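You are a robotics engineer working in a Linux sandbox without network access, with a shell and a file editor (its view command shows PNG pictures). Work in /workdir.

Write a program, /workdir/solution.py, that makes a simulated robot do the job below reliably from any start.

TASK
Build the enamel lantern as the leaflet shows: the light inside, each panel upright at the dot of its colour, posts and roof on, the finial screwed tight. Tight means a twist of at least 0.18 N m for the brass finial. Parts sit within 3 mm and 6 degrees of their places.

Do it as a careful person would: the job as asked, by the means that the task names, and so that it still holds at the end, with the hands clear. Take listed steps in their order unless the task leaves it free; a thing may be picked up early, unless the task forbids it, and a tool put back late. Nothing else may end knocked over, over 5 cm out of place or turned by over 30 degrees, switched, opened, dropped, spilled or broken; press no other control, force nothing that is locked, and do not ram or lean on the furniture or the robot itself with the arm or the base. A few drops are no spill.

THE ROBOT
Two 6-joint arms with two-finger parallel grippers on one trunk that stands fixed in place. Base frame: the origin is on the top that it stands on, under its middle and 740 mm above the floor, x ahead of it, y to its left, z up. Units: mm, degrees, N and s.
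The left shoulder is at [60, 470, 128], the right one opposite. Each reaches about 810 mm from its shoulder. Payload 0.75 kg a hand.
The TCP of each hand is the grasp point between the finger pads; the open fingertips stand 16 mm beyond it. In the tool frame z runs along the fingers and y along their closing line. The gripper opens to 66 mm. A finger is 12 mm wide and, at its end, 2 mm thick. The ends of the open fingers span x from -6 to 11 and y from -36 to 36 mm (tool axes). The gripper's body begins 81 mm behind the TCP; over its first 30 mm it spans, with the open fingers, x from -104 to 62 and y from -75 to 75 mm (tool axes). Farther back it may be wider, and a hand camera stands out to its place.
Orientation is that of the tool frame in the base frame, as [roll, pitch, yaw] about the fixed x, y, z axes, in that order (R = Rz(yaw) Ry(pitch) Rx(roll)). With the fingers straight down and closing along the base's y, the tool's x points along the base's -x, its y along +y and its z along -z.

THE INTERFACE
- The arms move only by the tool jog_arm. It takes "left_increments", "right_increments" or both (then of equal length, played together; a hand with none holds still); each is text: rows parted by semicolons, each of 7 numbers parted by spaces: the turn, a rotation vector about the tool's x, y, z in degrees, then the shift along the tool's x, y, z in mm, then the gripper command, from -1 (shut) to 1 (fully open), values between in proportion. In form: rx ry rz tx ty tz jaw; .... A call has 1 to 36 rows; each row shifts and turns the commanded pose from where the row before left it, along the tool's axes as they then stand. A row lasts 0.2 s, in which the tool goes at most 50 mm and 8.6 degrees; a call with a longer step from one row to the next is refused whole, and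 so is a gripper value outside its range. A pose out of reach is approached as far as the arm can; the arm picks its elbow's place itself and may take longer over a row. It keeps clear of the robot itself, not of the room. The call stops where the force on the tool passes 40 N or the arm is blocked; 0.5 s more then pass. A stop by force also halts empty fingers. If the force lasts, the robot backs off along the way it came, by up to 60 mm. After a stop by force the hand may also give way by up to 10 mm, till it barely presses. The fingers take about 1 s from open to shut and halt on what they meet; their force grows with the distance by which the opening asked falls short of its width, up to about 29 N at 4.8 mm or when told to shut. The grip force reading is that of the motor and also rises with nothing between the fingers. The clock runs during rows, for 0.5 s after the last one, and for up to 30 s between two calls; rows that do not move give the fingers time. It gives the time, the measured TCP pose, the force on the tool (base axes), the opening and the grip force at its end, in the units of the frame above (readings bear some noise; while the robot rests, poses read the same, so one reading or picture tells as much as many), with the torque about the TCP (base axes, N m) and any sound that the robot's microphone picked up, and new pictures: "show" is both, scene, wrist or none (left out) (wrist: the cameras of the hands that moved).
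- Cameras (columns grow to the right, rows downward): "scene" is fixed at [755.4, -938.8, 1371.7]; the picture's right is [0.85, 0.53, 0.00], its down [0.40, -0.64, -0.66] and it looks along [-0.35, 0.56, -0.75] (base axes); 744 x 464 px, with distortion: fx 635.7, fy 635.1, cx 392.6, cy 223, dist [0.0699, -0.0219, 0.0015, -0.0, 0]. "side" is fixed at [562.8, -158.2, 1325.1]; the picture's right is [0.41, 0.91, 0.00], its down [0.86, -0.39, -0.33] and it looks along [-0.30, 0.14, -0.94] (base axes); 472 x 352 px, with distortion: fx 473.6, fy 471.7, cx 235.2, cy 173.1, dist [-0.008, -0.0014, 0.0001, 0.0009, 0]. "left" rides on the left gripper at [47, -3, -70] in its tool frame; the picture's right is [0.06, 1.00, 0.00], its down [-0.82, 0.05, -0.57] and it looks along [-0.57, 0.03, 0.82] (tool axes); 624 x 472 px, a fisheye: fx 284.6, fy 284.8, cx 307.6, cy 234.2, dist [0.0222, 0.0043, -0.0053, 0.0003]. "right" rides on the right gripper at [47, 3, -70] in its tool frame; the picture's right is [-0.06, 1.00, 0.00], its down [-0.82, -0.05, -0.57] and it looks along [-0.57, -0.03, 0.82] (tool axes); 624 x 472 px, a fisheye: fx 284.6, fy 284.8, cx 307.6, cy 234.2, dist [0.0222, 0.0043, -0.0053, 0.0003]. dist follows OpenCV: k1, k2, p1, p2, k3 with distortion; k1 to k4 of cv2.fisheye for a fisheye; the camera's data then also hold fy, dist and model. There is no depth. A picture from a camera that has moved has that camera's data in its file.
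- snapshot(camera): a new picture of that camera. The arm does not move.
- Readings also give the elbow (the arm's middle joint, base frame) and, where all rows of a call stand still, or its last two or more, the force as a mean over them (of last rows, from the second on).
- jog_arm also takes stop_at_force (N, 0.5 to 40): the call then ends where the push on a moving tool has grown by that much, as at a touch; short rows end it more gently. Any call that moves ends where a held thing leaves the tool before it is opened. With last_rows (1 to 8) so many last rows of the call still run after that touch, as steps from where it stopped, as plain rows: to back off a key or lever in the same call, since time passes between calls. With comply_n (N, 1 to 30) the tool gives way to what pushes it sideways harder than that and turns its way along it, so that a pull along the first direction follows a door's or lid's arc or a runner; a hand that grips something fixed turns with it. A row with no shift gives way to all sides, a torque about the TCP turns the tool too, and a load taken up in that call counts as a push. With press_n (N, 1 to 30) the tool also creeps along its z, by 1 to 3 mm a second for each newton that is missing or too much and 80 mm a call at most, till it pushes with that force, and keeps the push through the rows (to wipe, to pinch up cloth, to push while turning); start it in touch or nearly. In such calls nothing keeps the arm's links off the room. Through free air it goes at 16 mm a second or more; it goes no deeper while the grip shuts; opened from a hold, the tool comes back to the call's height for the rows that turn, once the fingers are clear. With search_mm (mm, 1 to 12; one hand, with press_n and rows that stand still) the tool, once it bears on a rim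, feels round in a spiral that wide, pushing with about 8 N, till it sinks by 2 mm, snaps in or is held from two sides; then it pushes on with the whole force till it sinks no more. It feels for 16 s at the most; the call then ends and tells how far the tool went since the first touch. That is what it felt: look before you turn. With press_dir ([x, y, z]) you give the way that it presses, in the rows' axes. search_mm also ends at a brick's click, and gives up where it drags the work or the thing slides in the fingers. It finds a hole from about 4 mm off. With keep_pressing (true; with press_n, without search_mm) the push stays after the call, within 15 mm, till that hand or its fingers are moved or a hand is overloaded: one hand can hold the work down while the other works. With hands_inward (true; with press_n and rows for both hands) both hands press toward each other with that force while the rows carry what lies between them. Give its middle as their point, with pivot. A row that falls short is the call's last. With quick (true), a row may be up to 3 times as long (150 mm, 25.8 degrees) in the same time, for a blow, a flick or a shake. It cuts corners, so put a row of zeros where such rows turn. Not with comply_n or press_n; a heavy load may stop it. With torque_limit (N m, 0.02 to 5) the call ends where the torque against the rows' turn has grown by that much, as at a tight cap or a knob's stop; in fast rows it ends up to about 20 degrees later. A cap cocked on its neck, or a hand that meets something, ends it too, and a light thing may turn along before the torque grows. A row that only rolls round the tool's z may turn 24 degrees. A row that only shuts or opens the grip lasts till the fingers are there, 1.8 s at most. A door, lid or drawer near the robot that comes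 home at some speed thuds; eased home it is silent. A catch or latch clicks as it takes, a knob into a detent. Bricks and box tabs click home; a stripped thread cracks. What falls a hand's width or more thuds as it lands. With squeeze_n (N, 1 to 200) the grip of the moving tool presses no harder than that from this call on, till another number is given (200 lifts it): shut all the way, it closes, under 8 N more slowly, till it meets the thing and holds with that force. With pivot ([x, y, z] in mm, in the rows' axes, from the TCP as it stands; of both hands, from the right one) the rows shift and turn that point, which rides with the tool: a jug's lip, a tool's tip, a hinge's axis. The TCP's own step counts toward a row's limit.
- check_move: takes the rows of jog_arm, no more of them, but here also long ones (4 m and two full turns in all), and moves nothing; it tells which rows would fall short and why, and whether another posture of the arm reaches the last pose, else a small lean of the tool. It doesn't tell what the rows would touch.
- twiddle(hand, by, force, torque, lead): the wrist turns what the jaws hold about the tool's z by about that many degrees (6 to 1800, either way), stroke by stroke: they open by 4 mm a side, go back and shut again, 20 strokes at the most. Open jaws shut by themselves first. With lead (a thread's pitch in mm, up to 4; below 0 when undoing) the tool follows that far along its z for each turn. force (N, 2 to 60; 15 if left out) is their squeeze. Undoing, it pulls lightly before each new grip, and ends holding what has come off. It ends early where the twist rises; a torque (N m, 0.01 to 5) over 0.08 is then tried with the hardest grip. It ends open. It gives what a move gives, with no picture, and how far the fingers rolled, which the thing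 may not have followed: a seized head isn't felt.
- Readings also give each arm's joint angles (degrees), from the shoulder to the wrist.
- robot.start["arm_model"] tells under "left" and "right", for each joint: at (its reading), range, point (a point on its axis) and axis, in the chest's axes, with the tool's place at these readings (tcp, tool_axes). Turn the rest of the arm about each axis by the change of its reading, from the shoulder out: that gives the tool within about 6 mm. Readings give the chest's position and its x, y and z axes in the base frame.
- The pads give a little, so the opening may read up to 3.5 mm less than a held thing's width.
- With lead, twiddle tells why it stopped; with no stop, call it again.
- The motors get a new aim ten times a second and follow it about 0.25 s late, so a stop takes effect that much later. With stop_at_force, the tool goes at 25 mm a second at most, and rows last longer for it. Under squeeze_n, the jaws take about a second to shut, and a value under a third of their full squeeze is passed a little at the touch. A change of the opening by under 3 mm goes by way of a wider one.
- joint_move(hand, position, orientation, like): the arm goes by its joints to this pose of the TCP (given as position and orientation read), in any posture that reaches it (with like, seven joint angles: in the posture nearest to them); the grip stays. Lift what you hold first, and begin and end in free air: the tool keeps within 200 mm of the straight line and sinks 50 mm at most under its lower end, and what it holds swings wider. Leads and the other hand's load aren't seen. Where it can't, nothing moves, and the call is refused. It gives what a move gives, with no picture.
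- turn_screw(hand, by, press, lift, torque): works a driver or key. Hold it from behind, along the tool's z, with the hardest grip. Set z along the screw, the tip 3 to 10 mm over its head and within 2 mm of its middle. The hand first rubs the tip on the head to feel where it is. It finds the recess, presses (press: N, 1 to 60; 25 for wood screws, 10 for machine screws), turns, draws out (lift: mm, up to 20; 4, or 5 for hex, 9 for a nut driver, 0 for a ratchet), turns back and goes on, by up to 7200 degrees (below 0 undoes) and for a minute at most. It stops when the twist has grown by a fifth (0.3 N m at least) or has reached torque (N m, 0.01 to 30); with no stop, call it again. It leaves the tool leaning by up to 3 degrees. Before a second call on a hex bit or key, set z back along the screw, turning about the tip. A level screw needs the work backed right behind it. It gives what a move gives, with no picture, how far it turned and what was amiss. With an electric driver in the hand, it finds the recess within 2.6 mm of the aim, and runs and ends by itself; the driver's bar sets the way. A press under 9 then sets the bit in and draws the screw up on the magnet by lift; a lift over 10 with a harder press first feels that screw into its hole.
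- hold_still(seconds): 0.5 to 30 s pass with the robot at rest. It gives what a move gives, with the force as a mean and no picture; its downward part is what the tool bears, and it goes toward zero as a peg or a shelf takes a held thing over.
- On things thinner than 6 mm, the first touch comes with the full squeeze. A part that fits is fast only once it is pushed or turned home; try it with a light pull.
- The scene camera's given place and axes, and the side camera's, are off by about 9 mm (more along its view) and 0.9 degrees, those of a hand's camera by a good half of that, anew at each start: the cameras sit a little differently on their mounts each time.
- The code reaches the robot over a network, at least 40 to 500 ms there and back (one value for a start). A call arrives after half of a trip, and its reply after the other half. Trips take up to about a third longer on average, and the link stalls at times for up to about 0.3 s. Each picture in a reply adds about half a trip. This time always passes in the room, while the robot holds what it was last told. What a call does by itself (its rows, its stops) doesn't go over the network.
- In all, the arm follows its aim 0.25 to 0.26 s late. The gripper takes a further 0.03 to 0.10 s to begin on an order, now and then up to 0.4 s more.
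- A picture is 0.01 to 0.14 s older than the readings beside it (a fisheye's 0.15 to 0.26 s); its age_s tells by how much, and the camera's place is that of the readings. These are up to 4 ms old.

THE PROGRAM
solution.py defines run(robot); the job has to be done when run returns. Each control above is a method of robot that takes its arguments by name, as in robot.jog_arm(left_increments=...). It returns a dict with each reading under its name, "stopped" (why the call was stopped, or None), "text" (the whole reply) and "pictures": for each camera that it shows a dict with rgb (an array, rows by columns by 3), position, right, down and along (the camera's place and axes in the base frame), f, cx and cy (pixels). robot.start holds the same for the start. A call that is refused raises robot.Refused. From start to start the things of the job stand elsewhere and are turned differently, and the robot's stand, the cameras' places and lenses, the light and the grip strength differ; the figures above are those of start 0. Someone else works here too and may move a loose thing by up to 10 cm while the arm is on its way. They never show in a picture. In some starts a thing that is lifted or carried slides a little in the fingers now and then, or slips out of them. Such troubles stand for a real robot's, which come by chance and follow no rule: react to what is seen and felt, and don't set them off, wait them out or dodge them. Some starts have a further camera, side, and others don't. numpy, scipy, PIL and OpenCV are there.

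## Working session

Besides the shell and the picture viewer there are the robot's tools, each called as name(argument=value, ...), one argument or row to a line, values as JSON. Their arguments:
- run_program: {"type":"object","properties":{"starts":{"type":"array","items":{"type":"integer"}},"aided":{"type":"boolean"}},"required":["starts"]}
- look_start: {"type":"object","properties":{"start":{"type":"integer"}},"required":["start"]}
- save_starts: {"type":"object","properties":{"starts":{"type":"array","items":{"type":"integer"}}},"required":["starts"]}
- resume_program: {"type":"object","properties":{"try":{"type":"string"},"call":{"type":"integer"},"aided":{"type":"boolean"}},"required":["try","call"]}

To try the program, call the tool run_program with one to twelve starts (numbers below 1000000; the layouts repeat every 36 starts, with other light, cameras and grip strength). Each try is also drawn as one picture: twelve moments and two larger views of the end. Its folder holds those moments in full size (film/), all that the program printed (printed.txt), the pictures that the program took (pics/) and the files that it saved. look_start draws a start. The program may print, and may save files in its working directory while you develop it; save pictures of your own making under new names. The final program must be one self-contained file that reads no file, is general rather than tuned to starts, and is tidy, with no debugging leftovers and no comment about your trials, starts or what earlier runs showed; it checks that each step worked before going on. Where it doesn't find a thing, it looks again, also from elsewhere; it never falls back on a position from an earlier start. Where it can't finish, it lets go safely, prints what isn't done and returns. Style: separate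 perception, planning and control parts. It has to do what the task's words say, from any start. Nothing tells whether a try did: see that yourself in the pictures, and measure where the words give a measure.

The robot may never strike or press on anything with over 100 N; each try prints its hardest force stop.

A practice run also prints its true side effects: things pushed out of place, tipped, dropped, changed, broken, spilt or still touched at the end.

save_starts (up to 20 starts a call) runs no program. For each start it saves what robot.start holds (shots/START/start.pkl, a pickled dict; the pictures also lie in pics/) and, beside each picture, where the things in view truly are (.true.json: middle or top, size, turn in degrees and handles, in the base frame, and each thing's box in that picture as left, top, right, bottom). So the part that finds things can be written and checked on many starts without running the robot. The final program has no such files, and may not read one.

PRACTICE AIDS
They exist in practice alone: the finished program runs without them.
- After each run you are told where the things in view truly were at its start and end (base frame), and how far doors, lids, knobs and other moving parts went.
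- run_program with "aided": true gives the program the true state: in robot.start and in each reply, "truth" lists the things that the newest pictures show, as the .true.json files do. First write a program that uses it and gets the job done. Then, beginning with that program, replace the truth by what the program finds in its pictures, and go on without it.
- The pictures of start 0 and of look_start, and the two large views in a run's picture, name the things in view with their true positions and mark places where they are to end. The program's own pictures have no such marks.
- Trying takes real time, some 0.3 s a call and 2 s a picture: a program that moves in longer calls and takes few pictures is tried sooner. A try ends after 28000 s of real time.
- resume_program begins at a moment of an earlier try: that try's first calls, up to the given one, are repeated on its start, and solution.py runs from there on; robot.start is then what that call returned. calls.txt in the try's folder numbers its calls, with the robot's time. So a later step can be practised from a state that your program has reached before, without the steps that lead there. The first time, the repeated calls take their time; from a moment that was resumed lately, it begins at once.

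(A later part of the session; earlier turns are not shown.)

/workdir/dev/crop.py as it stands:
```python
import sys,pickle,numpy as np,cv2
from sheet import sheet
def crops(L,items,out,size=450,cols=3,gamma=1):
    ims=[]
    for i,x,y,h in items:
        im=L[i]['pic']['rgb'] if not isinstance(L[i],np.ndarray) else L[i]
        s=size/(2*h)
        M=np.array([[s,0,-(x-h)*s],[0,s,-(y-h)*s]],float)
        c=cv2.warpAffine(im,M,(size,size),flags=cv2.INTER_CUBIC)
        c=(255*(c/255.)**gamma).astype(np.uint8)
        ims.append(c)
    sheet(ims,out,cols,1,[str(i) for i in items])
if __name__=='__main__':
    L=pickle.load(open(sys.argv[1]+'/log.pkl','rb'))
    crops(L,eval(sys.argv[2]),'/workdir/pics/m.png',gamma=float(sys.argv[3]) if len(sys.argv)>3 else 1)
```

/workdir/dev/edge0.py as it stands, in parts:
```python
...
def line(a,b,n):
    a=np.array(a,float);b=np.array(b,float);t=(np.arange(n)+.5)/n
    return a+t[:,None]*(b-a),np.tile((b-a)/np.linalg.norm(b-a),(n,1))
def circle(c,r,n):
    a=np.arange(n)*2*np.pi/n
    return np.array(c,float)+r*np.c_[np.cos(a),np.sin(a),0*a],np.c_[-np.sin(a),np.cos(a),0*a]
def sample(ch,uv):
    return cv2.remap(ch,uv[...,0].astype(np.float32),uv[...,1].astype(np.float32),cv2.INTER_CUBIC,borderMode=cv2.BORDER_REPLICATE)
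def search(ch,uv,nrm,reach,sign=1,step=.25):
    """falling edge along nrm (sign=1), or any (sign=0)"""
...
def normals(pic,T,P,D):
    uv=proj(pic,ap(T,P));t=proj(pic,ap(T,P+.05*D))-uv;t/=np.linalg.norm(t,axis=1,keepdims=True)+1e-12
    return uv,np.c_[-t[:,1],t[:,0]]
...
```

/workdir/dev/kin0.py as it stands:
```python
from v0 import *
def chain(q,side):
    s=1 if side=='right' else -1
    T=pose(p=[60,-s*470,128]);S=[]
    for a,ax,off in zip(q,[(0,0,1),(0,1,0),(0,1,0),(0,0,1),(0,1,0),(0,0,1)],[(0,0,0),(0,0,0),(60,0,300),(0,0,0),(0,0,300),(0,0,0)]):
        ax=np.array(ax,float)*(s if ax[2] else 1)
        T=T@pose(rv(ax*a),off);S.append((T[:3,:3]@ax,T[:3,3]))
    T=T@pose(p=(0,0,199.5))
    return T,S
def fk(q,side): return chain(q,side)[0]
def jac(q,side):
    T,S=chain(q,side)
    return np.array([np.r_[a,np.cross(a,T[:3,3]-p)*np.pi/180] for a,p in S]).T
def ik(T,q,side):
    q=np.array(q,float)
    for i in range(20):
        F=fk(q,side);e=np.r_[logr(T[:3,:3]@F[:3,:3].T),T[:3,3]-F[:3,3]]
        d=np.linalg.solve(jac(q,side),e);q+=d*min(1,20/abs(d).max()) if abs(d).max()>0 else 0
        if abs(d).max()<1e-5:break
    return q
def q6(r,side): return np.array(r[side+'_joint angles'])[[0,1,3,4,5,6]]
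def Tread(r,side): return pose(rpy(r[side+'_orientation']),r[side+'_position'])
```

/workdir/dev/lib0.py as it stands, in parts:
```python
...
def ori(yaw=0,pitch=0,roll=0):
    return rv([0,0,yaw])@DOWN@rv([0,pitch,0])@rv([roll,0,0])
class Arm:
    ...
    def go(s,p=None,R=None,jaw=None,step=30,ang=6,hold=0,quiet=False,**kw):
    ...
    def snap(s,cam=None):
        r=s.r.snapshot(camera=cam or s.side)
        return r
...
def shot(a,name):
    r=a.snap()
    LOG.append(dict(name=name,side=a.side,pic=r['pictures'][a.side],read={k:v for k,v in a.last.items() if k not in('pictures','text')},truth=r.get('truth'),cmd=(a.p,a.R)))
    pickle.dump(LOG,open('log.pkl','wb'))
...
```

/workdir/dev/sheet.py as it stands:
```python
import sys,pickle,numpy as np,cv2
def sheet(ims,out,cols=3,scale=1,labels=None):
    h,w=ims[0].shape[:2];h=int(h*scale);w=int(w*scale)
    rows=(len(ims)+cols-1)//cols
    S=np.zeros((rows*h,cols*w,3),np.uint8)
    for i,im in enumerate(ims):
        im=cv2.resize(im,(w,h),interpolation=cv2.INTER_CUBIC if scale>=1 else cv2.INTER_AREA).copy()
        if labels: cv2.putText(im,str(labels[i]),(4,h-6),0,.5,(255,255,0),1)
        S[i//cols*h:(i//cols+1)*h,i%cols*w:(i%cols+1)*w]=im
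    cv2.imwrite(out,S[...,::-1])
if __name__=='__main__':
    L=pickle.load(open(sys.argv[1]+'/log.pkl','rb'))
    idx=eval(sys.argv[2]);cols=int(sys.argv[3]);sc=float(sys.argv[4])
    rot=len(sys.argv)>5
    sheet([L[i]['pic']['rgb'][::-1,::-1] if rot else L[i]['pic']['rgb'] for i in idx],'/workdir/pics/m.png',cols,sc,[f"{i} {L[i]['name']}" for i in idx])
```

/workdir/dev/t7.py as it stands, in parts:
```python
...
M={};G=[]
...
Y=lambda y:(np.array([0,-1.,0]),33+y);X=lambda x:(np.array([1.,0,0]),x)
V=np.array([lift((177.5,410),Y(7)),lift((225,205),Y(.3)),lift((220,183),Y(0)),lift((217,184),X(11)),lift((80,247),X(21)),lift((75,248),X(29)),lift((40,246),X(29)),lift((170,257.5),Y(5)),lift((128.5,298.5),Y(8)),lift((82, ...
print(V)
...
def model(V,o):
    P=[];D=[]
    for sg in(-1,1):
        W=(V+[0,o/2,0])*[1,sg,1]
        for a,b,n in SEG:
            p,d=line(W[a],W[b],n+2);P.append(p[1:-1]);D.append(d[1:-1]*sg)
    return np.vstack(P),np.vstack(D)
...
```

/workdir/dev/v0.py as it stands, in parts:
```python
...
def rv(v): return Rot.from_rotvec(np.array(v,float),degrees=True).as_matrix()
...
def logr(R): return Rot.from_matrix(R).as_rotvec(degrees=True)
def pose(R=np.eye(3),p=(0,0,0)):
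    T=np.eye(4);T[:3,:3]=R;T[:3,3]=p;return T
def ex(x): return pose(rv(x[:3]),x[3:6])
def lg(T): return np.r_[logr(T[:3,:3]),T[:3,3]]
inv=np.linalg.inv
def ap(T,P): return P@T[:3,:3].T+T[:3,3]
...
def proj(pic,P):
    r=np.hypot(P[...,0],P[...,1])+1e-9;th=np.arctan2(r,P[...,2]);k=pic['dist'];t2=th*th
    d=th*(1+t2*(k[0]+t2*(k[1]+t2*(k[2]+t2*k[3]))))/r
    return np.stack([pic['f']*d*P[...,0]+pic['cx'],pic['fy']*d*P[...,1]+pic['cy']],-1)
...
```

View /workdir/pics/m.png

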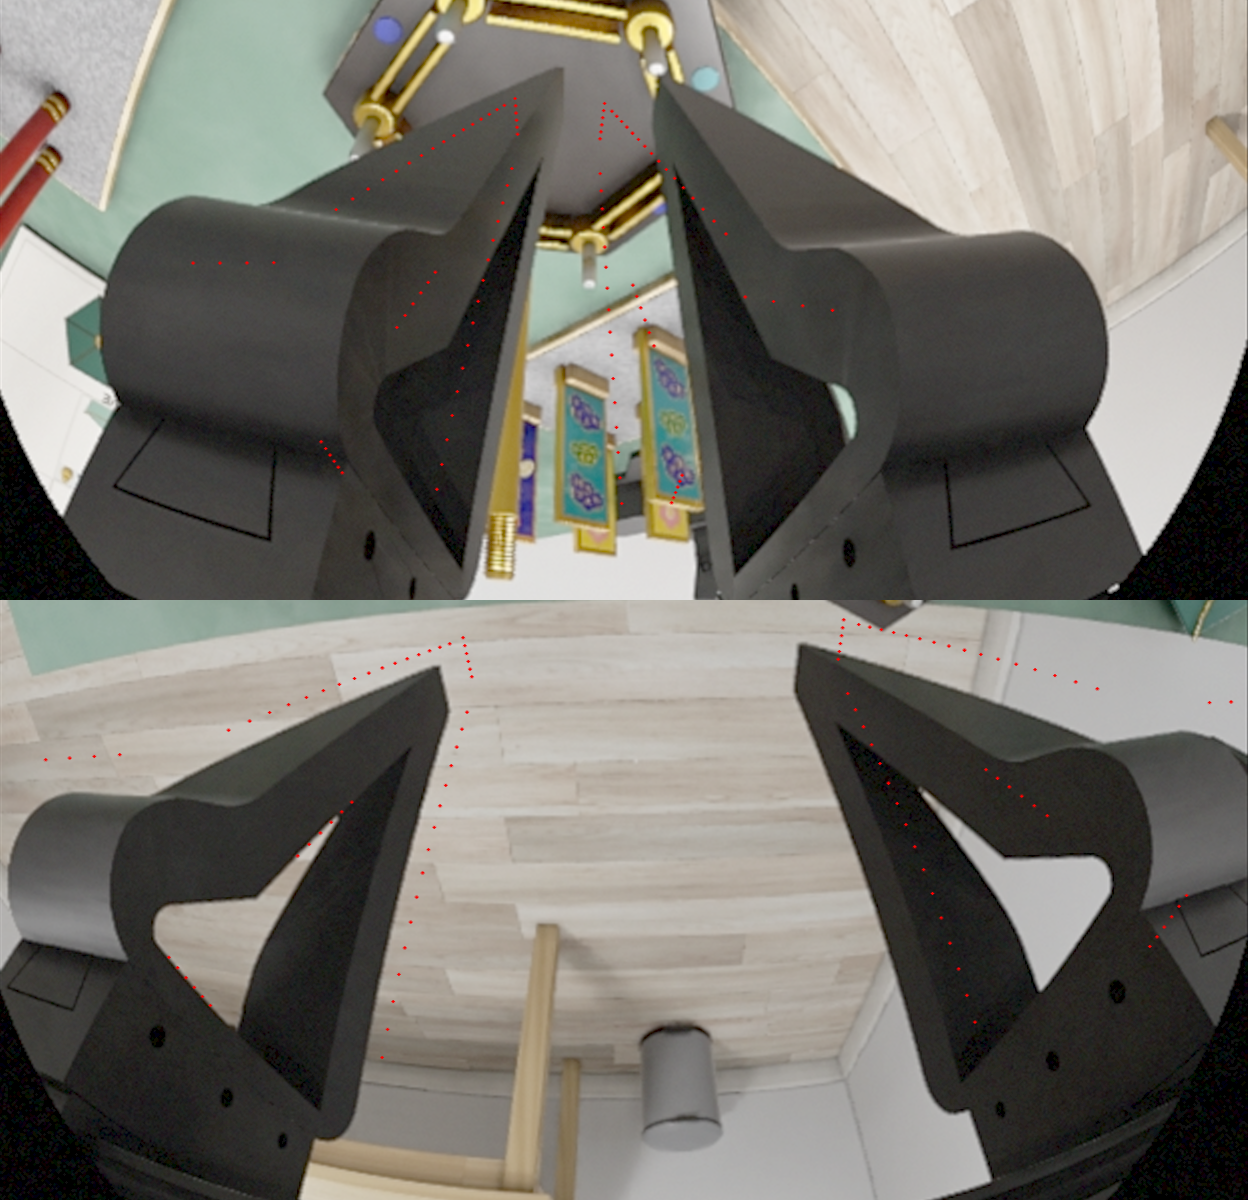

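```bash
cd /workdir/dev; sed -i 's/D.append(d\[1:-1\]\*sg)/D.append(-d[1:-1]*sg)/' t7.py
sed -i 's/^pickle.dump(M,open(.mount.pkl.,.wb.))/M={"left":ex([-28.08,-26.46,83.62,47.5,-2.7,-69.8]),"right":ex([-26.85,-28.5,90.2,47.5,2.7,-69.8])};pickle.dump(M,open("mount.pkl","wb"))/' t7.py; python3 t7.py | tail -18
```

```text
 [ 17.22   8.   -51.71]
 [  3.92   8.   -51.28]]
[ 0.   0.   0.   1.  -3.  -2.5] 0.5167832
[ 0.   0.   0.  -5.5  1.  11.5] 0.34483302
[ 0.   0.   0.  -5.5  0.  -4. ] 0.50723606
[ 0.  0.  0. -1.  1. -6.] 0.5332643
[ 0.   0.   0.  -2.5 -3.5  6. ] 0.5468526
[ 0.   0.   0.  -2.5 -2.   1. ] 0.5142837
[ 0.    0.    0.    0.25 -2.35  1.02] [0.   0.   0.   3.38 3.06 5.53]
0.23928014626152216 [ 0.    0.11  0.04  0.11 -0.52 -0.13] [0.36 0.36 0.3  3.14 3.06 5.59]
0.17711631804375816 [-0.    0.12  0.05  0.1  -0.05 -0.08] [0.32 0.36 0.31 3.16 3.17 5.58]
0.14872409119682561 [-0.    0.12  0.05  0.1  -0.06 -0.01] [0.32 0.36 0.31 3.17 3.21 5.56]
0.12972214778431265 [-0.    0.12  0.05  0.1  -0.05 -0.03] [0.31 0.35 0.31 3.19 3.24 5.55]
0.12579169695614587 [-0.    0.13  0.05  0.09 -0.04 -0.02] [0.31 0.36 0.31 3.19 3.24 5.55]
0.11721370484041832 [-0.    0.13  0.05  0.09 -0.04 -0.02] [0.31 0.35 0.3  3.2  3.23 5.55]
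[[-26.01, 6.87, -51.53], [-1.12, -0.13, 16.27], [9.8, -0.02, 16.48], [9.28, 3.73, 12.58], [18.04, 22.76, -31.04], [26.74, 6.16, -46.21], [22.8, 19.75, -39.76], [5.12, 4.09, -19.35], [7.45, 6.18, -36.26], [14.76, 8.24, -54.03], [1.38, 8.2, -53.65]]
[('left', array([-0.01,  0.5 ,  0.16,  0.31, -1.  , -3.28])), ('left', array([ 0.36, -0.28, -0.25, -4.35,  3.93, 10.8 ])), ('left', array([-0.5 , -0.07,  0.24, -5.38,  1.45, -4.43])), ('right', array([-0.1 ,  0.24,  0.44, -1.34,  3.16, -7.13])), ('right', array([-0.18, -0.12,  0.27, -2.04, -1.37,  4.05])), ('right', array([-0.12, -0.78,  0.04, -0.93,  0.4 , -0.83]))]
[0.16 0.16 0.19 0.19 0.2  0.22 0.29 0.46]
```

View /workdir/pics/m.png

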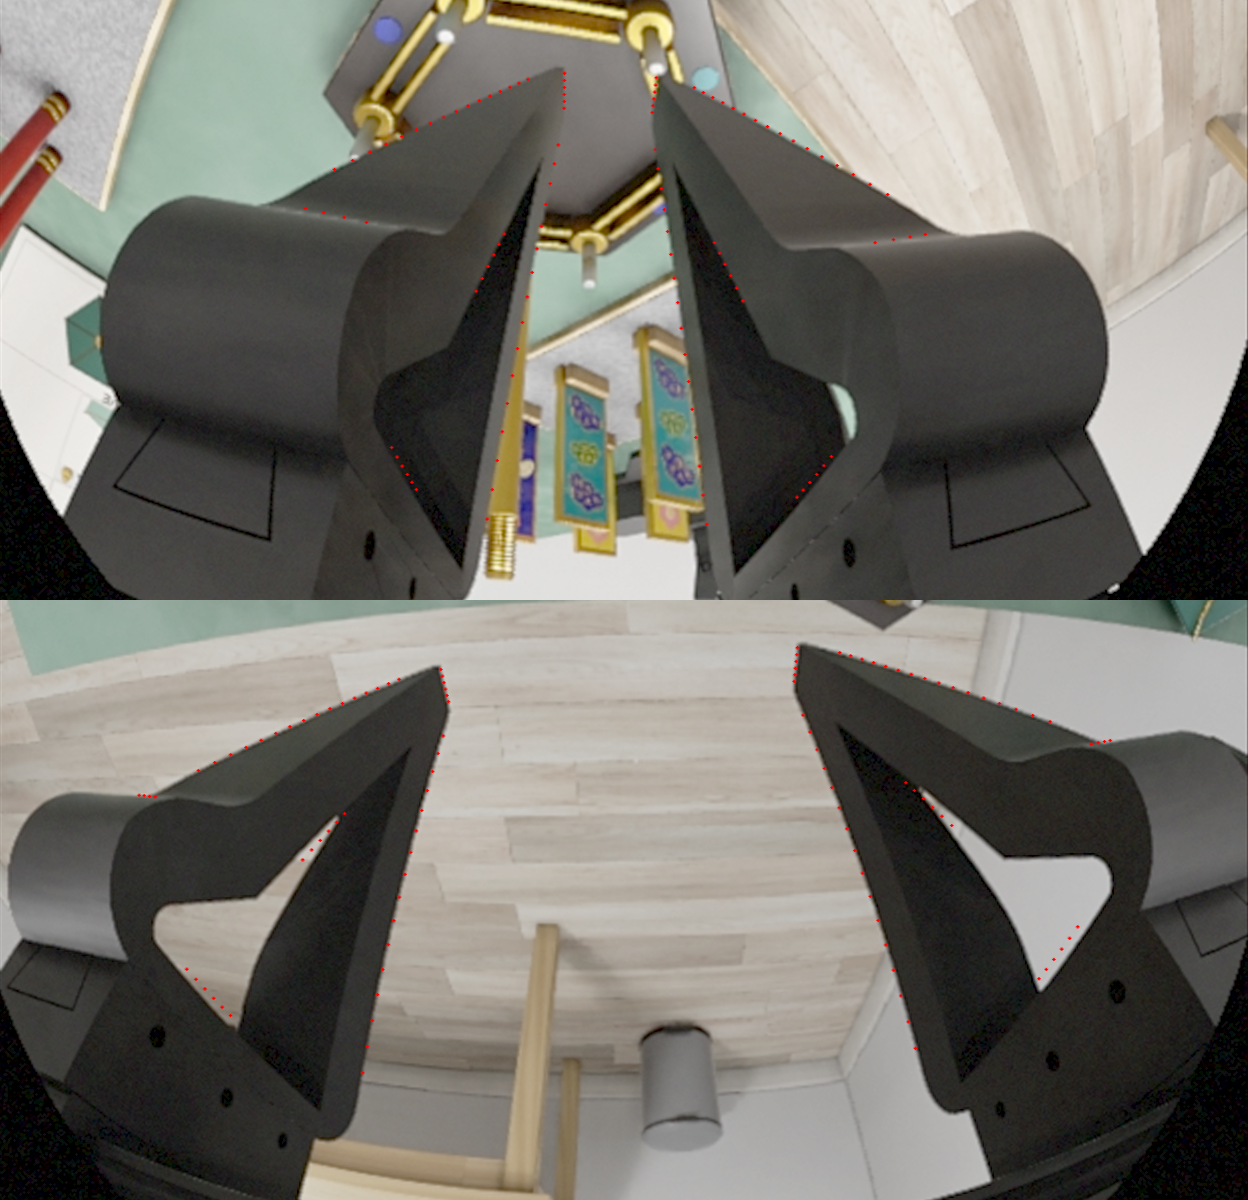

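```bash
cd /workdir/dev; sed -i 's/SEG=.*/SEG=[(0,1,16),(1,2,6),(3,4,16),(5,6,4),(8,7,6),(10,9,6)]/; s/lift((75,248),X(29)),lift((40,246),X(29))/lift((68,247.5),X(27)),lift((42,246),X(27))/' t7.py; python3 t7.py | tail -4
cat > t8.py <<'E'
from edge0 import *
from kin0 import *
names=['zp','ad','rd','zr','a0','a1','a2','a3','Rc','rc','zc','Rp','zt','rt']
g=np.array([18,71.74,5.35,29.1,50.77,53.56,60.74,63.56,66,8.04,28.9,92.04,52.9,2.15])
V=np.load('V.npy');M=pickle.load(open('mount.pkl','rb'));M7=pickle.load(open('mounts7.pkl','rb'))
def model(g):
    zp,ad,rd,zr,a0,a1,a2,a3,Rc,rc,zc,Rp,zt,rt=g;P=[];D=[];K=[]
    for k in range(6):
        Rm=rv([0,0,60*k]);Rs=rv([0,0,60*k+30])
        def add(e,R,kind): P.append(e[0]@R.T);D.append(e[1]@R.T);K.extend([kind]*len(e[0]))
        add(circle((ad,0,zp),rd,12),Rs,0)
        for a,s in((a0,-1),(a1,1),(a2,-1),(a3,1)): add(line((a,-20*s,zr),(a,20*s,zr),10),Rs,1)
        add(circle((Rc,0,zc),rc,20),Rm,2)
        add(line((Rp*.866,-40,zp),(Rp*.866,40,zp),12),Rs,3)
        add(circle((Rc,0,zt),rt,8),Rm,4)
    return np.vstack(P),np.vstack(D),np.array(K)
def fmask(pic,Mt,o):
    m=np.zeros((472,624),np.uint8)
    for sg in(-1,1):
        W=(np.array([V[0],V[1],V[2],V[4],[27,10,-42],[27,34,-42],[22,34,-70],[-20,34,-75],[-26,7,-75]])+[0,o/2,0])*[1,sg,1]
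        P=np.vstack([line(W[i-1],W[i],8)[0] for i in range(len(W))]+[W])
        cv2.fillConvexPoly(m,cv2.convexHull(proj(pic,ap(inv(Mt),P)).astype(np.int32)),1) if 0 else cv2.fillPoly(m,[proj(pic,ap(inv(Mt),np.vstack([np.linspace(W[i-1],W[i],8) for i in range(len(W))]))).astype(np.int32)],1)
    yy,xx=np.mgrid[:472,:624];m[np.hypot(xx-307.6,yy-234.2)>325]=1;m[:2]=m[-2:]=m[:,:2]=m[:,-2:]=1
    return cv2.dilate(m,np.ones((9,9))).astype(np.float32)
if __name__=='__main__':
  P,D,K=model(g);out=[]
  for r in(4,22,29):
    L=pickle.load(open(f'../runs/007_start{r}/log.pkl','rb'))
    for l in L:
        pic=l['pic'];s=l['side'];b=[t for t in l['truth'] if 'base' in t['name']][0];B=pose(rv([0,0,b['yaw']]),b['centre'][:2]+[0])
        Mt=M[s]@ex(M7[s,r]);Tr=Tread(l['read'],s);T=inv(Tr@Mt)@B;mask=fmask(pic,Mt,l['read'][s+'_opening'])
        f=pic['rgb'].astype(np.float32);br=cv2.GaussianBlur(np.clip(f[...,0]-f[...,2],0,200),(0,0),1.2);br=br-cv2.GaussianBlur(br,(0,0),8)
        Q=np.vstack([line((a,-22,29),(a,22,29),6)[0]@rv([0,0,60*k+30]).T for k in range(6) for a in(52.1,62.1)]+[circle((66,0,29),6,8)[0]@rv([0,0,60*k]).T for k in range(6)])
        gg=np.arange(-44,45,2.);c=np.stack(np.meshgrid(gg,gg,[-14,-7,0,7,14]),-1).reshape(-1,3);best=(-1e9,)
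        for w in range(-6,7,3):
            sc=sample(br,proj(pic,ap(T,(Q@rv([0,0,w]).T)[None]+c[:,None]))).mean(1);j=sc.argmax();best=max(best,(sc[j],w,*c[j]))
        T=T@ex([0,0,*best[1:]])
        for reach in[4,3,2.5,2,2,1.5,1.5]:
            uv,n=normals(pic,T,P,D);d,st=search(f[...,:2].mean(2),uv,n,reach);d2,s2=search(f,uv,n,reach)
            m=(K==0)|(K==3);d[m]=d2[m];st[m]=s2[m];ok=(st>np.where(m,15,30))&(sample(mask,uv[None])[0]<.5);q=uv+d[:,None]*n
            o=least_squares(lambda x:np.r_[((proj(pic,ap(T@ex(x),P[ok]))-q[ok])*n[ok]).sum(1),x*.02],np.zeros(6),loss='cauchy',f_scale=.15*reach,max_nfev=8);T=T@ex(o.x)
        W=B@inv(T)@inv(Mt);inl=(abs(o.fun[:-6])<.5).sum()/(sample(mask,uv[None])[0]<.5).sum()
        out.append(dict(r=r,s=s,Tr=Tr,q=ik(Tr,q6(l['read'],s),s),W=W,T=T,B=B,Mt=Mt,inl=inl,n=ok.sum(),obs=(ok,q,n),cov=inv(o.jac.T@o.jac),pic={k:v for k,v in pic.items() if k!='rgb'},F=l['read'][s+'_force']))
  pickle.dump(out,open('fits7.pkl','wb'))
  print(np.round(np.sort([o['inl'] for o in out]),2))
E
time python3 t8.py
```

```text
0.14576559766818842 [ 0.    0.08  0.05  0.2  -0.04 -0.03] [0.3  0.31 0.31 3.14 3.14 6.06]
[[-23.28, 6.12, -45.05], [-0.99, -0.13, 15.87], [10.1, -0.05, 15.98], [9.35, 3.6, 12.47], [18.05, 22.96, -31.24], [19.88, 15.59, -36.6], [24.68, 22.29, -42.67], [6.21, 5.23, -24.27], [9.99, 6.93, -43.3], [8.02, 7.43, -55.57], [-2.96, 7.63, -55.55]]
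[('left', array([-0.08,  0.46,  0.14,  0.38, -1.02, -3.56])), ('left', array([ 0.07, -0.7 , -0.37, -3.82,  3.97,  9.67])), ('left', array([-0.62, -0.18,  0.23, -5.19,  1.37, -4.73])), ('right', array([-0.04,  0.32,  0.45, -1.5 ,  3.4 , -7.62])), ('right', array([-0.16, -0.16,  0.25, -2.02, -1.26,  3.7 ])), ('right', array([-0.2 , -0.75,  0.05, -1.  ,  0.39, -1.16]))]
[0.2  0.22 0.22 0.22 0.25 0.26 0.28 0.39]
[0.29 0.44 0.46 0.49 0.5  0.5  0.51 0.56 0.57 0.57 0.57 0.57 0.58 0.59 0.6  0.6  0.61 0.61 0.61 0.61 0.61 0.63 0.64 0.64 0.65 0.66 0.66 0.66 0.66 0.66 0.67 0.67 0.67 0.67 0.67 0.68 0.68 0.68 0.68
 0.69 0.69 0.69 0.69 0.69 0.69 0.69 0.69 0.7  0.7  0.7  0.7  0.7  0.7  0.71 0.71 0.71 0.71 0.71 0.72 0.72 0.72 0.72 0.72 0.73 0.73 0.73 0.74 0.74 0.74 0.74 0.74 0.75 0.75 0.75 0.75 0.75 0.75 0.75
 0.76 0.76 0.76 0.76 0.76 0.76 0.76 0.76 0.76 0.76 0.76 0.76 0.77 0.77 0.77 0.77 0.77 0.77 0.78 0.78 0.78 0.78 0.78 0.78 0.78 0.78 0.78 0.79 0.79 0.79 0.79 0.79 0.79 0.79 0.79 0.79 0.79 0.79 0.8
 0.8  0.8  0.8  0.8  0.8  0.8  0.8  0.8  0.8  0.8  0.8  0.8  0.8  0.81 0.81 0.81 0.81 0.81 0.81 0.81 0.81 0.81 0.81 0.81 0.81 0.81 0.81 0.81 0.82 0.82 0.82 0.82 0.82 0.82 0.82 0.82 0.83 0.83 0.83
 0.83 0.83 0.83 0.83 0.83 0.83 0.83 0.83 0.83 0.83 0.83 0.83 0.83 0.84 0.84 0.84 0.84 0.84 0.84 0.84 0.84 0.84 0.84 0.84 0.84 0.84 0.85 0.85 0.85 0.85 0.85 0.85 0.85 0.85 0.85 0.85 0.86 0.86 0.86
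 0.86 0.86 0.86 0.86 0.86 0.87 0.87 0.87 0.9 ]
real	1m31.624s
user	1m26.569s
sys	0m6.849s
```

```bash
cd /workdir/dev; cat > t9.py <<'E'
from kin0 import *
import sys
O=[o for o in pickle.load(open('fits7.pkl','rb')) if o['inl']>.6 and np.linalg.norm(o['T'][:3,3])<340]
def grav(q,s):
    T,S=chain(q,s);pts=[((S[1][1]+S[2][1])/2,.8,2),((S[2][1]+S[4][1])/2,.8,3),(S[4][1]*.55+T[:3,3]*.45,.9,6)]
    return np.array([sum(np.cross(p-S[j][1],[0,0,-9.8*m])@S[j][0] for p,m,k in pts if j<k)/1000 for j in range(6)])
def tw(o,W):
    return np.r_[logr(W[:3,:3]@o['Tr'][:3,:3].T),W[:3,3]-o['Tr'][:3,3]]
def run(use,verbose=False):
  RES=[]
  for r in(4,22,29):
    for s in('right','left'):
        X=[o for o in O if o['r']==r and o['s']==s]
        def res(x,raw=False):
            out=[]
            for o in X:
                q=o['q'];dq=x[:6]+x[6:12]*grav(q,s)*('sag' in use)+('gain' in use)*(x[28:34]*np.sin(np.radians(q))+x[34:40]*np.cos(np.radians(q)))
                T,S=chain(q+dq,s);T0=fk(q,s);T=T@inv(T0)@o['Tr']
                if 'link' in use:
                    T[:3,3]+=x[22]*(S[2][1]-S[1][1])/306+x[23]*(S[4][1]-S[2][1])/300
                    sh=pose(p=S[0][1]);T=sh@ex([x[24],x[25],0,0,0,x[26]])@inv(sh)@T
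                C=T@ex(x[12:18])@o['Mt'];B=o['B']@ex([0,0,x[18],x[19],x[20],x[27]])
                Tm=o['T'].copy();Tm[:3,3]*=1+x[21]/100
                e=lg(inv(Tm)@inv(C)@B)
                out.append(np.r_[B[:3,:3]@e[:3],B[:3,:3]@e[3:]] if raw else np.linalg.solve(np.linalg.cholesky(o['cov']*.1+np.diag([.1,.1,.1,.4,.4,.4])**2),e))
            if raw:return np.array(out)
            pr=np.r_[[2]*6,[.5,.5,.5,1,1,1],[.3,.3,.3,1,1,1],.3,.3,.3,2,2,2,.5,.5,2,2,[.5]*12]
            return np.r_[np.concatenate(out),x/pr]
        x=least_squares(res,np.zeros(40),loss='soft_l1',max_nfev=10).x;e=res(x,True);RES.append(e)
        if verbose: print(r,s,len(X),'off',x[:6],'sag',x[6:12],'\n   mount',x[12:18],'base',x[18:22],x[27].round(1),'link',x[22:27],'gain',x[28:] if 'gain' in use else '','sd',1.48*np.median(abs(e),0))
  print(use,1.48*np.median(abs(np.vstack(RES)),0))
run([]);run(['sag'],True);run(['sag','link']);run(['sag','link','gain'])
E
time python3 t9.py
```

```text
[] [0.2  0.23 0.09 0.48 0.36 0.44]
4 right 11 off [ 0.16 -0.02  0.11  0.33  0.23 -0.1 ] sag [-0.   -0.18  0.39  0.01 -0.01 -0.  ] 
   mount [-0.14  0.01 -0.09  0.    0.02 -0.02] base [-0.02  0.01 -0.01 -0.06] -0.0 link [0. 0. 0. 0. 0.] gain  sd [0.55 3.18 0.44 1.41 1.48 2.79]
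4 left 15 off [ 0.78 -0.7   0.22  0.16 -1.76  3.56] sag [-0.    0.05  0.03  0.46 -0.55  0.  ] 
   mount [ 0.16 -0.21 -3.12  0.59  0.46  0.31] base [-0.28 -0.42 -0.82  0.11] 0.7 link [0. 0. 0. 0. 0.] gain  sd [0.29 0.25 0.09 0.5  0.97 0.43]
22 right 19 off [ 0.1   0.24  0.02 -1.01  0.49 -0.89] sag [ 0.   -0.01  0.03 -0.04 -0.   -0.  ] 
   mount [-0.17 -0.12 -0.84 -0.2   0.03 -0.04] base [-0.74  0.09 -0.09  0.08] -0.1 link [0. 0. 0. 0. 0.] gain  sd [0.3  0.1  0.12 0.59 0.33 0.54]
22 left 18 off [ 0.61  0.7  -0.06 -2.07 -0.98  2.04] sag [ 0.    0.02 -0.1   0.01 -0.06  0.  ] 
   mount [-1.13  0.14 -1.97 -0.13  0.3   0.23] base [-1.19 -0.28  0.06  0.74] 0.2 link [0. 0. 0. 0. 0.] gain  sd [0.67 0.79 0.93 0.95 1.05 1.52]
29 right 6 off [-0.87  0.17  0.13  1.49  0.47 -0.44] sag [-0.   -0.04  0.08 -0.21 -0.38 -0.  ] 
   mount [-0.3  -0.3  -0.29  0.12  0.1   0.02] base [-0.3  -0.06  0.07 -0.35] -0.0 link [0. 0. 0. 0. 0.] gain  sd [0.25 0.06 0.11 0.55 0.44 0.28]
29 left 13 off [ 0.37  0.24 -0.05 -2.15 -0.04 -0.72] sag [0.   0.03 0.02 0.24 0.05 0.  ] 
   mount [-0.07  0.25  0.67 -0.26 -0.06 -0.03] base [0.35 0.01 0.09 0.18] 0.0 link [0. 0. 0. 0. 0.] gain  sd [0.64 0.56 0.21 0.43 0.44 0.63]
['sag'] [0.42 0.38 0.21 0.55 0.64 0.92]
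['sag', 'link'] [0.32 0.34 0.14 0.66 0.54 0.62]
['sag', 'link', 'gain'] [0.3  0.26 0.19 0.44 0.59 0.97]
real	1m0.516s
user	1m17.693s
sys	0m0.098s
```

```bash
cd /workdir/dev; python3 - <<'E'
s=open('t9.py').read()
s=s.replace("<340]","<480]")
s=s.replace("x=least_squares(res,np.zeros(40),loss='soft_l1',max_nfev=10).x;","x=gn(res);")
s=s.replace("def run(use","""def gn(res):
    x=np.zeros(40)
    for it in range(2):
        r=res(x);J=np.array([(res(x+.01*e)-r)/.01 for e in np.eye(40)]).T;w=np.ones(len(r))
        for k in range(10):
            d=-np.linalg.solve(J.T@(w[:,None]*J),J.T@(w*r));w[:-40]=1/(1+((r+J@d)[:-40]/2)**2)
        x=x+d
    return x
def run(use""")
open('t9.py','w').write(s)
E
time python3 t9.py
```

```text
[] [0.24 0.21 0.08 0.37 0.38 0.56]
4 right 29 off [-1.51  0.14  0.32  2.31  1.42 -1.79] sag [ 0.   -0.02 -0.03 -0.19 -0.16  0.  ] 
   mount [-0.05 -0.12 -0.04 -0.17  0.29 -0.82] base [-0.38 -0.21  0.05  0.21] -0.7 link [0. 0. 0. 0. 0.] gain  sd [0.22 0.18 0.08 0.34 0.41 0.52]
4 left 33 off [ 0.66 -0.46  0.37  0.3  -1.51  6.33] sag [ 0.    0.03 -0.09  0.12 -0.19  0.  ] 
   mount [-0.02 -0.04 -0.14 -0.14 -0.2  -0.83] base [-0.28 -0.49 -0.62 -0.18] 3.0 link [0. 0. 0. 0. 0.] gain  sd [0.22 0.28 0.09 0.49 0.52 0.49]
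22 right 34 off [ 0.04  0.5   0.33 -0.91  0.54 -1.92] sag [ 0.   -0.03 -0.07 -0.27 -0.05  0.  ] 
   mount [-0.11 -0.06 -0.04 -0.23  0.07 -0.49] base [-0.57  0.29 -0.13  0.06] -0.4 link [0. 0. 0. 0. 0.] gain  sd [0.29 0.19 0.08 0.31 0.34 0.46]
22 left 26 off [ 1.49  0.71  0.21 -3.15 -0.83  4.63] sag [ 0.   -0.05 -0.17 -0.56 -0.2   0.  ] 
   mount [-0.69  0.33 -0.1  -2.1   2.06  2.37] base [-0.74 -0.    0.1   0.17] 2.6 link [0. 0. 0. 0. 0.] gain  sd [0.29 0.44 0.11 0.33 0.31 0.42]
29 right 32 off [-1.14  0.04  0.54  1.85  0.88 -0.89] sag [ 0.   -0.01 -0.08 -0.26 -0.06  0.  ] 
   mount [-0.08  0.06 -0.02 -0.19  0.17 -0.33] base [-0.37 -0.14 -0.07 -0.01] 0.1 link [0. 0. 0. 0. 0.] gain  sd [0.17 0.1  0.06 0.18 0.3  0.5 ]
29 left 34 off [ 0.8   0.73  0.1  -2.75  0.08 -0.96] sag [ 0.   -0.03 -0.04 -0.02  0.16  0.  ] 
   mount [ 0.04  0.15  0.02 -0.5   0.01 -0.31] base [0.21 0.02 0.57 0.13] -0.8 link [0. 0. 0. 0. 0.] gain  sd [0.16 0.38 0.1  0.35 0.47 0.45]
['sag'] [0.22 0.21 0.09 0.34 0.37 0.48]
['sag', 'link'] [0.19 0.21 0.09 0.32 0.28 0.44]
['sag', 'link', 'gain'] [0.19 0.2  0.08 0.31 0.29 0.4 ]
real	0m33.166s
user	0m33.065s
sys	0m0.062s
```

```bash
cd /workdir; cat > solution.py <<'E'
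import sys,os
sys.path.insert(0,'/workdir/dev')
from lib0 import *
from kin0 import *
import io,contextlib
def run(robot):
  with contextlib.redirect_stdout(open('out.txt','w')):
    a=Arm(robot,'right');L=Arm(robot,'left');L.go(L.p+[0,0,60]);L.go([270,400,280],ori(0))
    a.go([a.p[0],a.p[1],280]);a.go([250,-100,280],ori(0))
    def check(Ts):
        rows=[];p,R=a.p,a.R
        for T in Ts:
            rows.append([*logr(R.T@T[:3,:3]),*(R.T@(T[:3,3]-p)),a.jaw]);p,R=T[:3,3].copy(),T[:3,:3].copy()
        return robot.check_move(right_increments=';'.join(' '.join(f'{x:.4f}' for x in r) for r in rows))
    for jaw in(-.8,):
      a.go(jaw=jaw,hold=3)
      for yaw in(-90,-60,-30,0,30,60,90,120,150,180,210):
        r=check([pose(ori(yaw/2),[250,-50,230]),pose(ori(yaw),[220,0,130])]+[pose(ori(yaw),[x,0,130]) for x in range(200,49,-10)])
        print(yaw,{k:v for k,v in r.items() if k!='pictures'})
    q=ik(pose(ori(20),[260,-120,270]),q6(a.last,'right'),'right')
    r=robot.joint_move(hand='right',position=[260,-120,270],orientation=list(Rot.from_matrix(ori(20)).as_euler('xyz',degrees=True)),like=list(np.insert(q,2,0)));print(r['text'])
    a.p=np.array([260,-120,270.]);a.R=ori(20);a.last=r
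    for d in([0,0,20],[0,0,-20],[20,0,0],[-20,0,0],[0,20,0],[0,-20,0]): a.go(a.p+d,step=5)
    a.go([330,-150,200],ori(90),jaw=1,hold=3);a.go([330,-150,120],ori(90));shot(a,'g');a.snap('scene')
    a.go([330,-150,120],ori(90,45),hold=2);a.snap('scene');a.snap('side')
    L.go([330,60,150],ori(-90,-40),hold=2);shot(L,'g')
    a.go([330,-150,120],ori(180,0),hold=2);shot(L,'g')
    a.go([330,-150,120],ori(90,0),hold=2);shot(L,'g')
    a.go([330,-150,120],ori(0,0),hold=2);shot(L,'g')
    a.go([330,-150,120],ori(0,0),jaw=-.8,hold=4);shot(L,'g')
E
```

```text
(no output)
```

run_program(
  starts=[25],
)

```text
start 25: the program ran to its end; ended at 46 s after 40 calls; force stops 0; side effects: none; picture: runs/008_start25/film.png
truly, at the start (base frame, mm): lantern base middle [155.0, 5.0, 94.0], turned 90.0 degrees; blue crane panel middle [200.0, -280.0, 67.0], turned 90.0 degrees; teal pine panel middle [125.0, -190.0, 67.0], turned 90.0 degrees; yellow blossom panel middle [50.0, -280.0, 67.0], turned 90.0 degrees; blue crane panel middle [50.0, -190.0, 67.0], turned 90.0 degrees; teal pine panel middle [200.0, -190.0, 67.0], turned 90.0 degrees; yellow blossom panel middle [125.0, -280.0, 67.0], turned 90.0 degrees; red lantern post middle [95.0, 195.0, 63.0], turned 90.0 degrees; red lantern post middle [95.0, 255.0, 63.0], turned 90.0 degrees; red lantern post middle [95.0, 315.0, 63.0], turned 90.0 degrees; red lantern post middle [40.0, 195.0, 63.0], turned 90.0 degrees; red lantern post middle [40.0, 255.0, 63.0], turned 90.0 degrees; red lantern post middle [40.0, 315.0, 63.0], turned 90.0 degrees; cream ring light middle [328.0, -293.0, 24.0], turned 90.0 degrees; green lantern roof middle [245.0, 259.0, 34.0], turned 144.0 degrees; brass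 finial middle [285.0, -105.0, 20.0], turned 35.0 degrees
truly, at the end (base frame, mm): lantern base middle [155.0, 5.0, 94.0], turned 90.0 degrees; blue crane panel middle [200.0, -280.0, 67.0], turned 90.0 degrees; teal pine panel middle [125.0, -190.0, 67.0], turned 90.0 degrees; yellow blossom panel middle [50.0, -280.0, 67.0], turned 90.0 degrees; blue crane panel middle [50.0, -190.0, 67.0], turned 90.0 degrees; teal pine panel middle [200.0, -190.0, 67.0], turned 90.0 degrees; yellow blossom panel middle [125.0, -280.0, 67.0], turned 90.0 degrees; red lantern post middle [95.0, 195.0, 63.0], turned 90.0 degrees; red lantern post middle [95.0, 255.0, 63.0], turned 90.0 degrees; red lantern post middle [95.0, 315.0, 63.0], turned 90.0 degrees; red lantern post middle [40.0, 195.0, 63.0], turned 90.0 degrees; red lantern post middle [40.0, 255.0, 63.0], turned 90.0 degrees; red lantern post middle [40.0, 315.0, 63.0], turned 90.0 degrees; cream ring light middle [328.0, -293.0, 24.0], turned 90.0 degrees; green lantern roof middle [245.0, 259.0, 34.0], turned 144.0 degrees; brass finial middle [285.0, -105.0, 20.0], turned 35.0 degrees
```

```bash
cd /workdir; cut -c1-420 runs/008_start25/out.txt | grep -v '^left_\|^chest' | head -50;  python3 dev/crop.py runs/008_start25 "[(2,310,290,130),(3,310,290,130),(4,310,290,130),(5,310,290,130),(1,310,290,130)]" 0.6
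```

```text
left t 1.2 cmd [372.8 187.7 275.6] err [-2.3  1.6  1.6] [-0.1 -0.1  0. ] F [-6.9, 6.6, -5.6] q [42.1, 14.2, 0.0, 61.8, -0.1, 105.2, 41.7] open 66.1
left t 3.4 cmd [270. 400. 280.] err [ 0.7 -0.2  0.5] [-0.5 -0.2  0.3] F [4.9, -0.4, 3.8] q [18.1, -25.2, 0.0, 104.6, 0.4, 100.4, 18.5] open 66.1
right t 4.6 cmd [ 330.4 -119.8  280. ] err [-1.7 -2.6  1.2] [ 0.2 -0.2 -0. ] F [-4.9, -7.3, -4.4] q [52.3, 19.5, 0.0, 53.0, 0.1, 108.4, 51.8] open 66.1
right t 5.8 cmd [ 250. -100.  280.] err [-0.9  1.5 -4.1] [-0.5  0.2  0.4] F [3.8, 8.5, 4.1] q [63.0, 13.3, 0.0, 63.3, 0.0, 104.0, 62.6] open 66.1
right t 8.0 cmd [ 250. -100.  280.] err [-0.8  0.  -4.8] [-0.7 -0.   0.1] F [1.9, 3.5, 0.4] q [63.1, 13.0, 0.0, 63.9, -0.3, 103.7, 62.9] open 6.9
-90 {'stopped': None, 'text': 'right hand would fall short: row 15, 16, 17, 18 (row 15: joint 6 at its end (1 is at the shoulder); short by 13.0 mm and 1.0 degrees; no clear posture reaches the last pose from here; it does with the tool turned by [0.0, 15.0, 0.0] degrees about the base axes)', 'right hand would fall short': 'row 15, 16, 17, 18 (row 15: joint 6 at its end (1 is at the shoulder); short by 13.0 mm and 1
-60 {'stopped': None, 'text': 'every row is in reach', 'every row is in reach': ''}
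-30 {'stopped': None, 'text': 'every row is in reach', 'every row is in reach': ''}
0 {'stopped': None, 'text': 'every row is in reach', 'every row is in reach': ''}
30 {'stopped': None, 'text': 'every row is in reach', 'every row is in reach': ''}
60 {'stopped': None, 'text': 'every row is in reach', 'every row is in reach': ''}
90 {'stopped': None, 'text': "right hand would fall short: row 18 (row 18: the arm would meet the robot's body; short by 5.0 mm and 0.0 degrees; no clear posture reaches the last pose from here; it does with the tool turned by [-11.0, 11.0, 0.0] degrees about the base axes)", 'right hand would fall short': "row 18 (row 18: the arm would meet the robot's body; short by 5.0 mm and 0.0 degrees; no clear posture reaches 
120 {'stopped': None, 'text': 'every row is in reach', 'every row is in reach': ''}
150 {'stopped': None, 'text': 'every row is in reach', 'every row is in reach': ''}
180 {'stopped': None, 'text': "right hand would fall short: row 16, 17, 18 (row 16: the arm would meet the robot's body; short by 13.0 mm and 0.0 degrees; no clear posture reaches the last pose from here; it does with the tool turned by [0.0, 15.0, 0.0] degrees about the base axes)", 'right hand would fall short': "row 16, 17, 18 (row 16: the arm would meet the robot's body; short by 13.0 mm and 0.0 degrees; no clear
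210 {'stopped': None, 'text': 'every row is in reach', 'every row is in reach': ''}
t: 10.1
right_position: [260.3, -116.5, 258.5]
right_orientation: [-178.7, -1.4, -160.2]
right_force: [3.1, 8.8, 3.1]
right_ft_torque: [-0.07, 0.03, -0.08]
right_opening: 6.9
right_grasp_force: 0.0
right_joint angles: [60.5, 11.2, 0.0, 69.7, -0.1, 101.0, 40.6]
right_elbow: [116.8, -369.1, 411.9]
right t 11.5 cmd [ 260. -120.  290.] err [ -1.4   0.3 -10.2] [-1.44  0.75 -0.09] F [-3.2, -5.1, -4.2] q [60.5, 11.1, 0.0, 65.7, 0.0, 104.8, 40.5] open 6.9
right t 12.9 cmd [ 260. -120.  270.] err [  0.    2.8 -11.4] [-1.7   0.87 -0.08] F [3.2, 8.3, 3.5] q [60.5, 11.0, 0.0, 69.9, 0.0, 100.9, 40.5] open 6.9
right t 14.3 cmd [ 280. -120.  270.] err [-1.8  0.1 -7.6] [-1.09  0.67 -0.19] F [-4.9, -6.1, -4.3] q [58.1, 12.3, 0.0, 67.5, 0.0, 101.6, 38.2] open 6.9
right t 15.7 cmd [ 260. -120.  270.] err [  3.5   1.8 -11.3] [-1.7   0.87  0.02] F [5.5, 7.7, 3.8] q [60.0, 11.3, 0.0, 69.6, 0.0, 101.1, 40.0] open 6.9
right t 17.2 cmd [ 260. -100.  270.] err [ 1.4 -2.2 -8.1] [-1.19  0.63  0.01] F [-3.9, -7.6, -5.2] q [61.3, 13.8, 0.0, 65.4, -0.1, 102.2, 41.3] open 6.9
right t 18.6 cmd [ 260. -120.  270.] err [  0.8   3.  -11.6] [-1.7   0.87 -0.08] F [3.4, 8.5, 3.8] q [60.4, 11.1, 0.0, 69.8, 0.0, 100.9, 40.4] open 6.9
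right t 22.2 cmd [ 330. -150.  200.] err [-2.   0.6 -3.1] [-0.6  0.4 -0. ] F [-0.7, 0.3, 2.4] q [50.2, 12.0, 0.0, 80.3, -0.1, 88.4, -39.9] open 65.9
right t 23.4 cmd [ 330. -150.  120.] err [-3.1 -0.4 -1.7] [-0.6  0.4  0.1] F [-0.2, 0.6, 1.8] q [50.2, 14.3, 0.0, 92.3, -0.1, 74.1, -39.9] open 65.9
right t 26.2 cmd [ 330. -150.  120.] err [-1.1 -2.2 -7.1] [-0.8   0.49 -0.4 ] F [-5.4, -8.8, -0.9] q [59.5, 41.0, 0.0, 61.2, -23.6, 117.6, -33.7] open 65.9
left t 31.0 cmd [330.  60. 150.] err [ 0.2  5.4 -1.5] [0.6 0.  0.4] F [-4.0, 3.9, 0.4] q [45.9, 9.5, 0.0, 102.2, 38.6, 44.6, -66.1] open 66.1
right t 35.5 cmd [ 330. -150.  120.] err [ -2.2   0.  -11.7] [-1.3   0.9  -0.09] F [4.4, 6.6, -0.4] q [50.1, 15.5, 0.0, 92.6, -0.2, 73.4, -129.8] open 65.9
right t 39.6 cmd [ 330. -150.  120.] err [ -2.9  -1.2 -11.3] [-1.41  1.19  0.59] F [1.9, 2.3, -1.4] q [50.1, 15.4, 0.0, 92.7, 0.0, 73.8, -40.5] open 65.9
right t 43.7 cmd [ 330. -150.  120.] err [ -2.8  -1.5 -11.1] [-1.5   1.2   0.32] F [-1.7, -1.2, -1.1] q [50.0, 15.4, 0.0, 92.7, 0.0, 73.8, 49.7] open 65.9
right t 46.2 cmd [ 330. -150.  120.] err [ -2.6  -1.2 -10.8] [-1.4   1.1   0.11] F [0.2, 0.5, -1.3] q [50.0, 15.4, 0.0, 92.7, 0.0, 73.8, 49.9] open 7.1
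```

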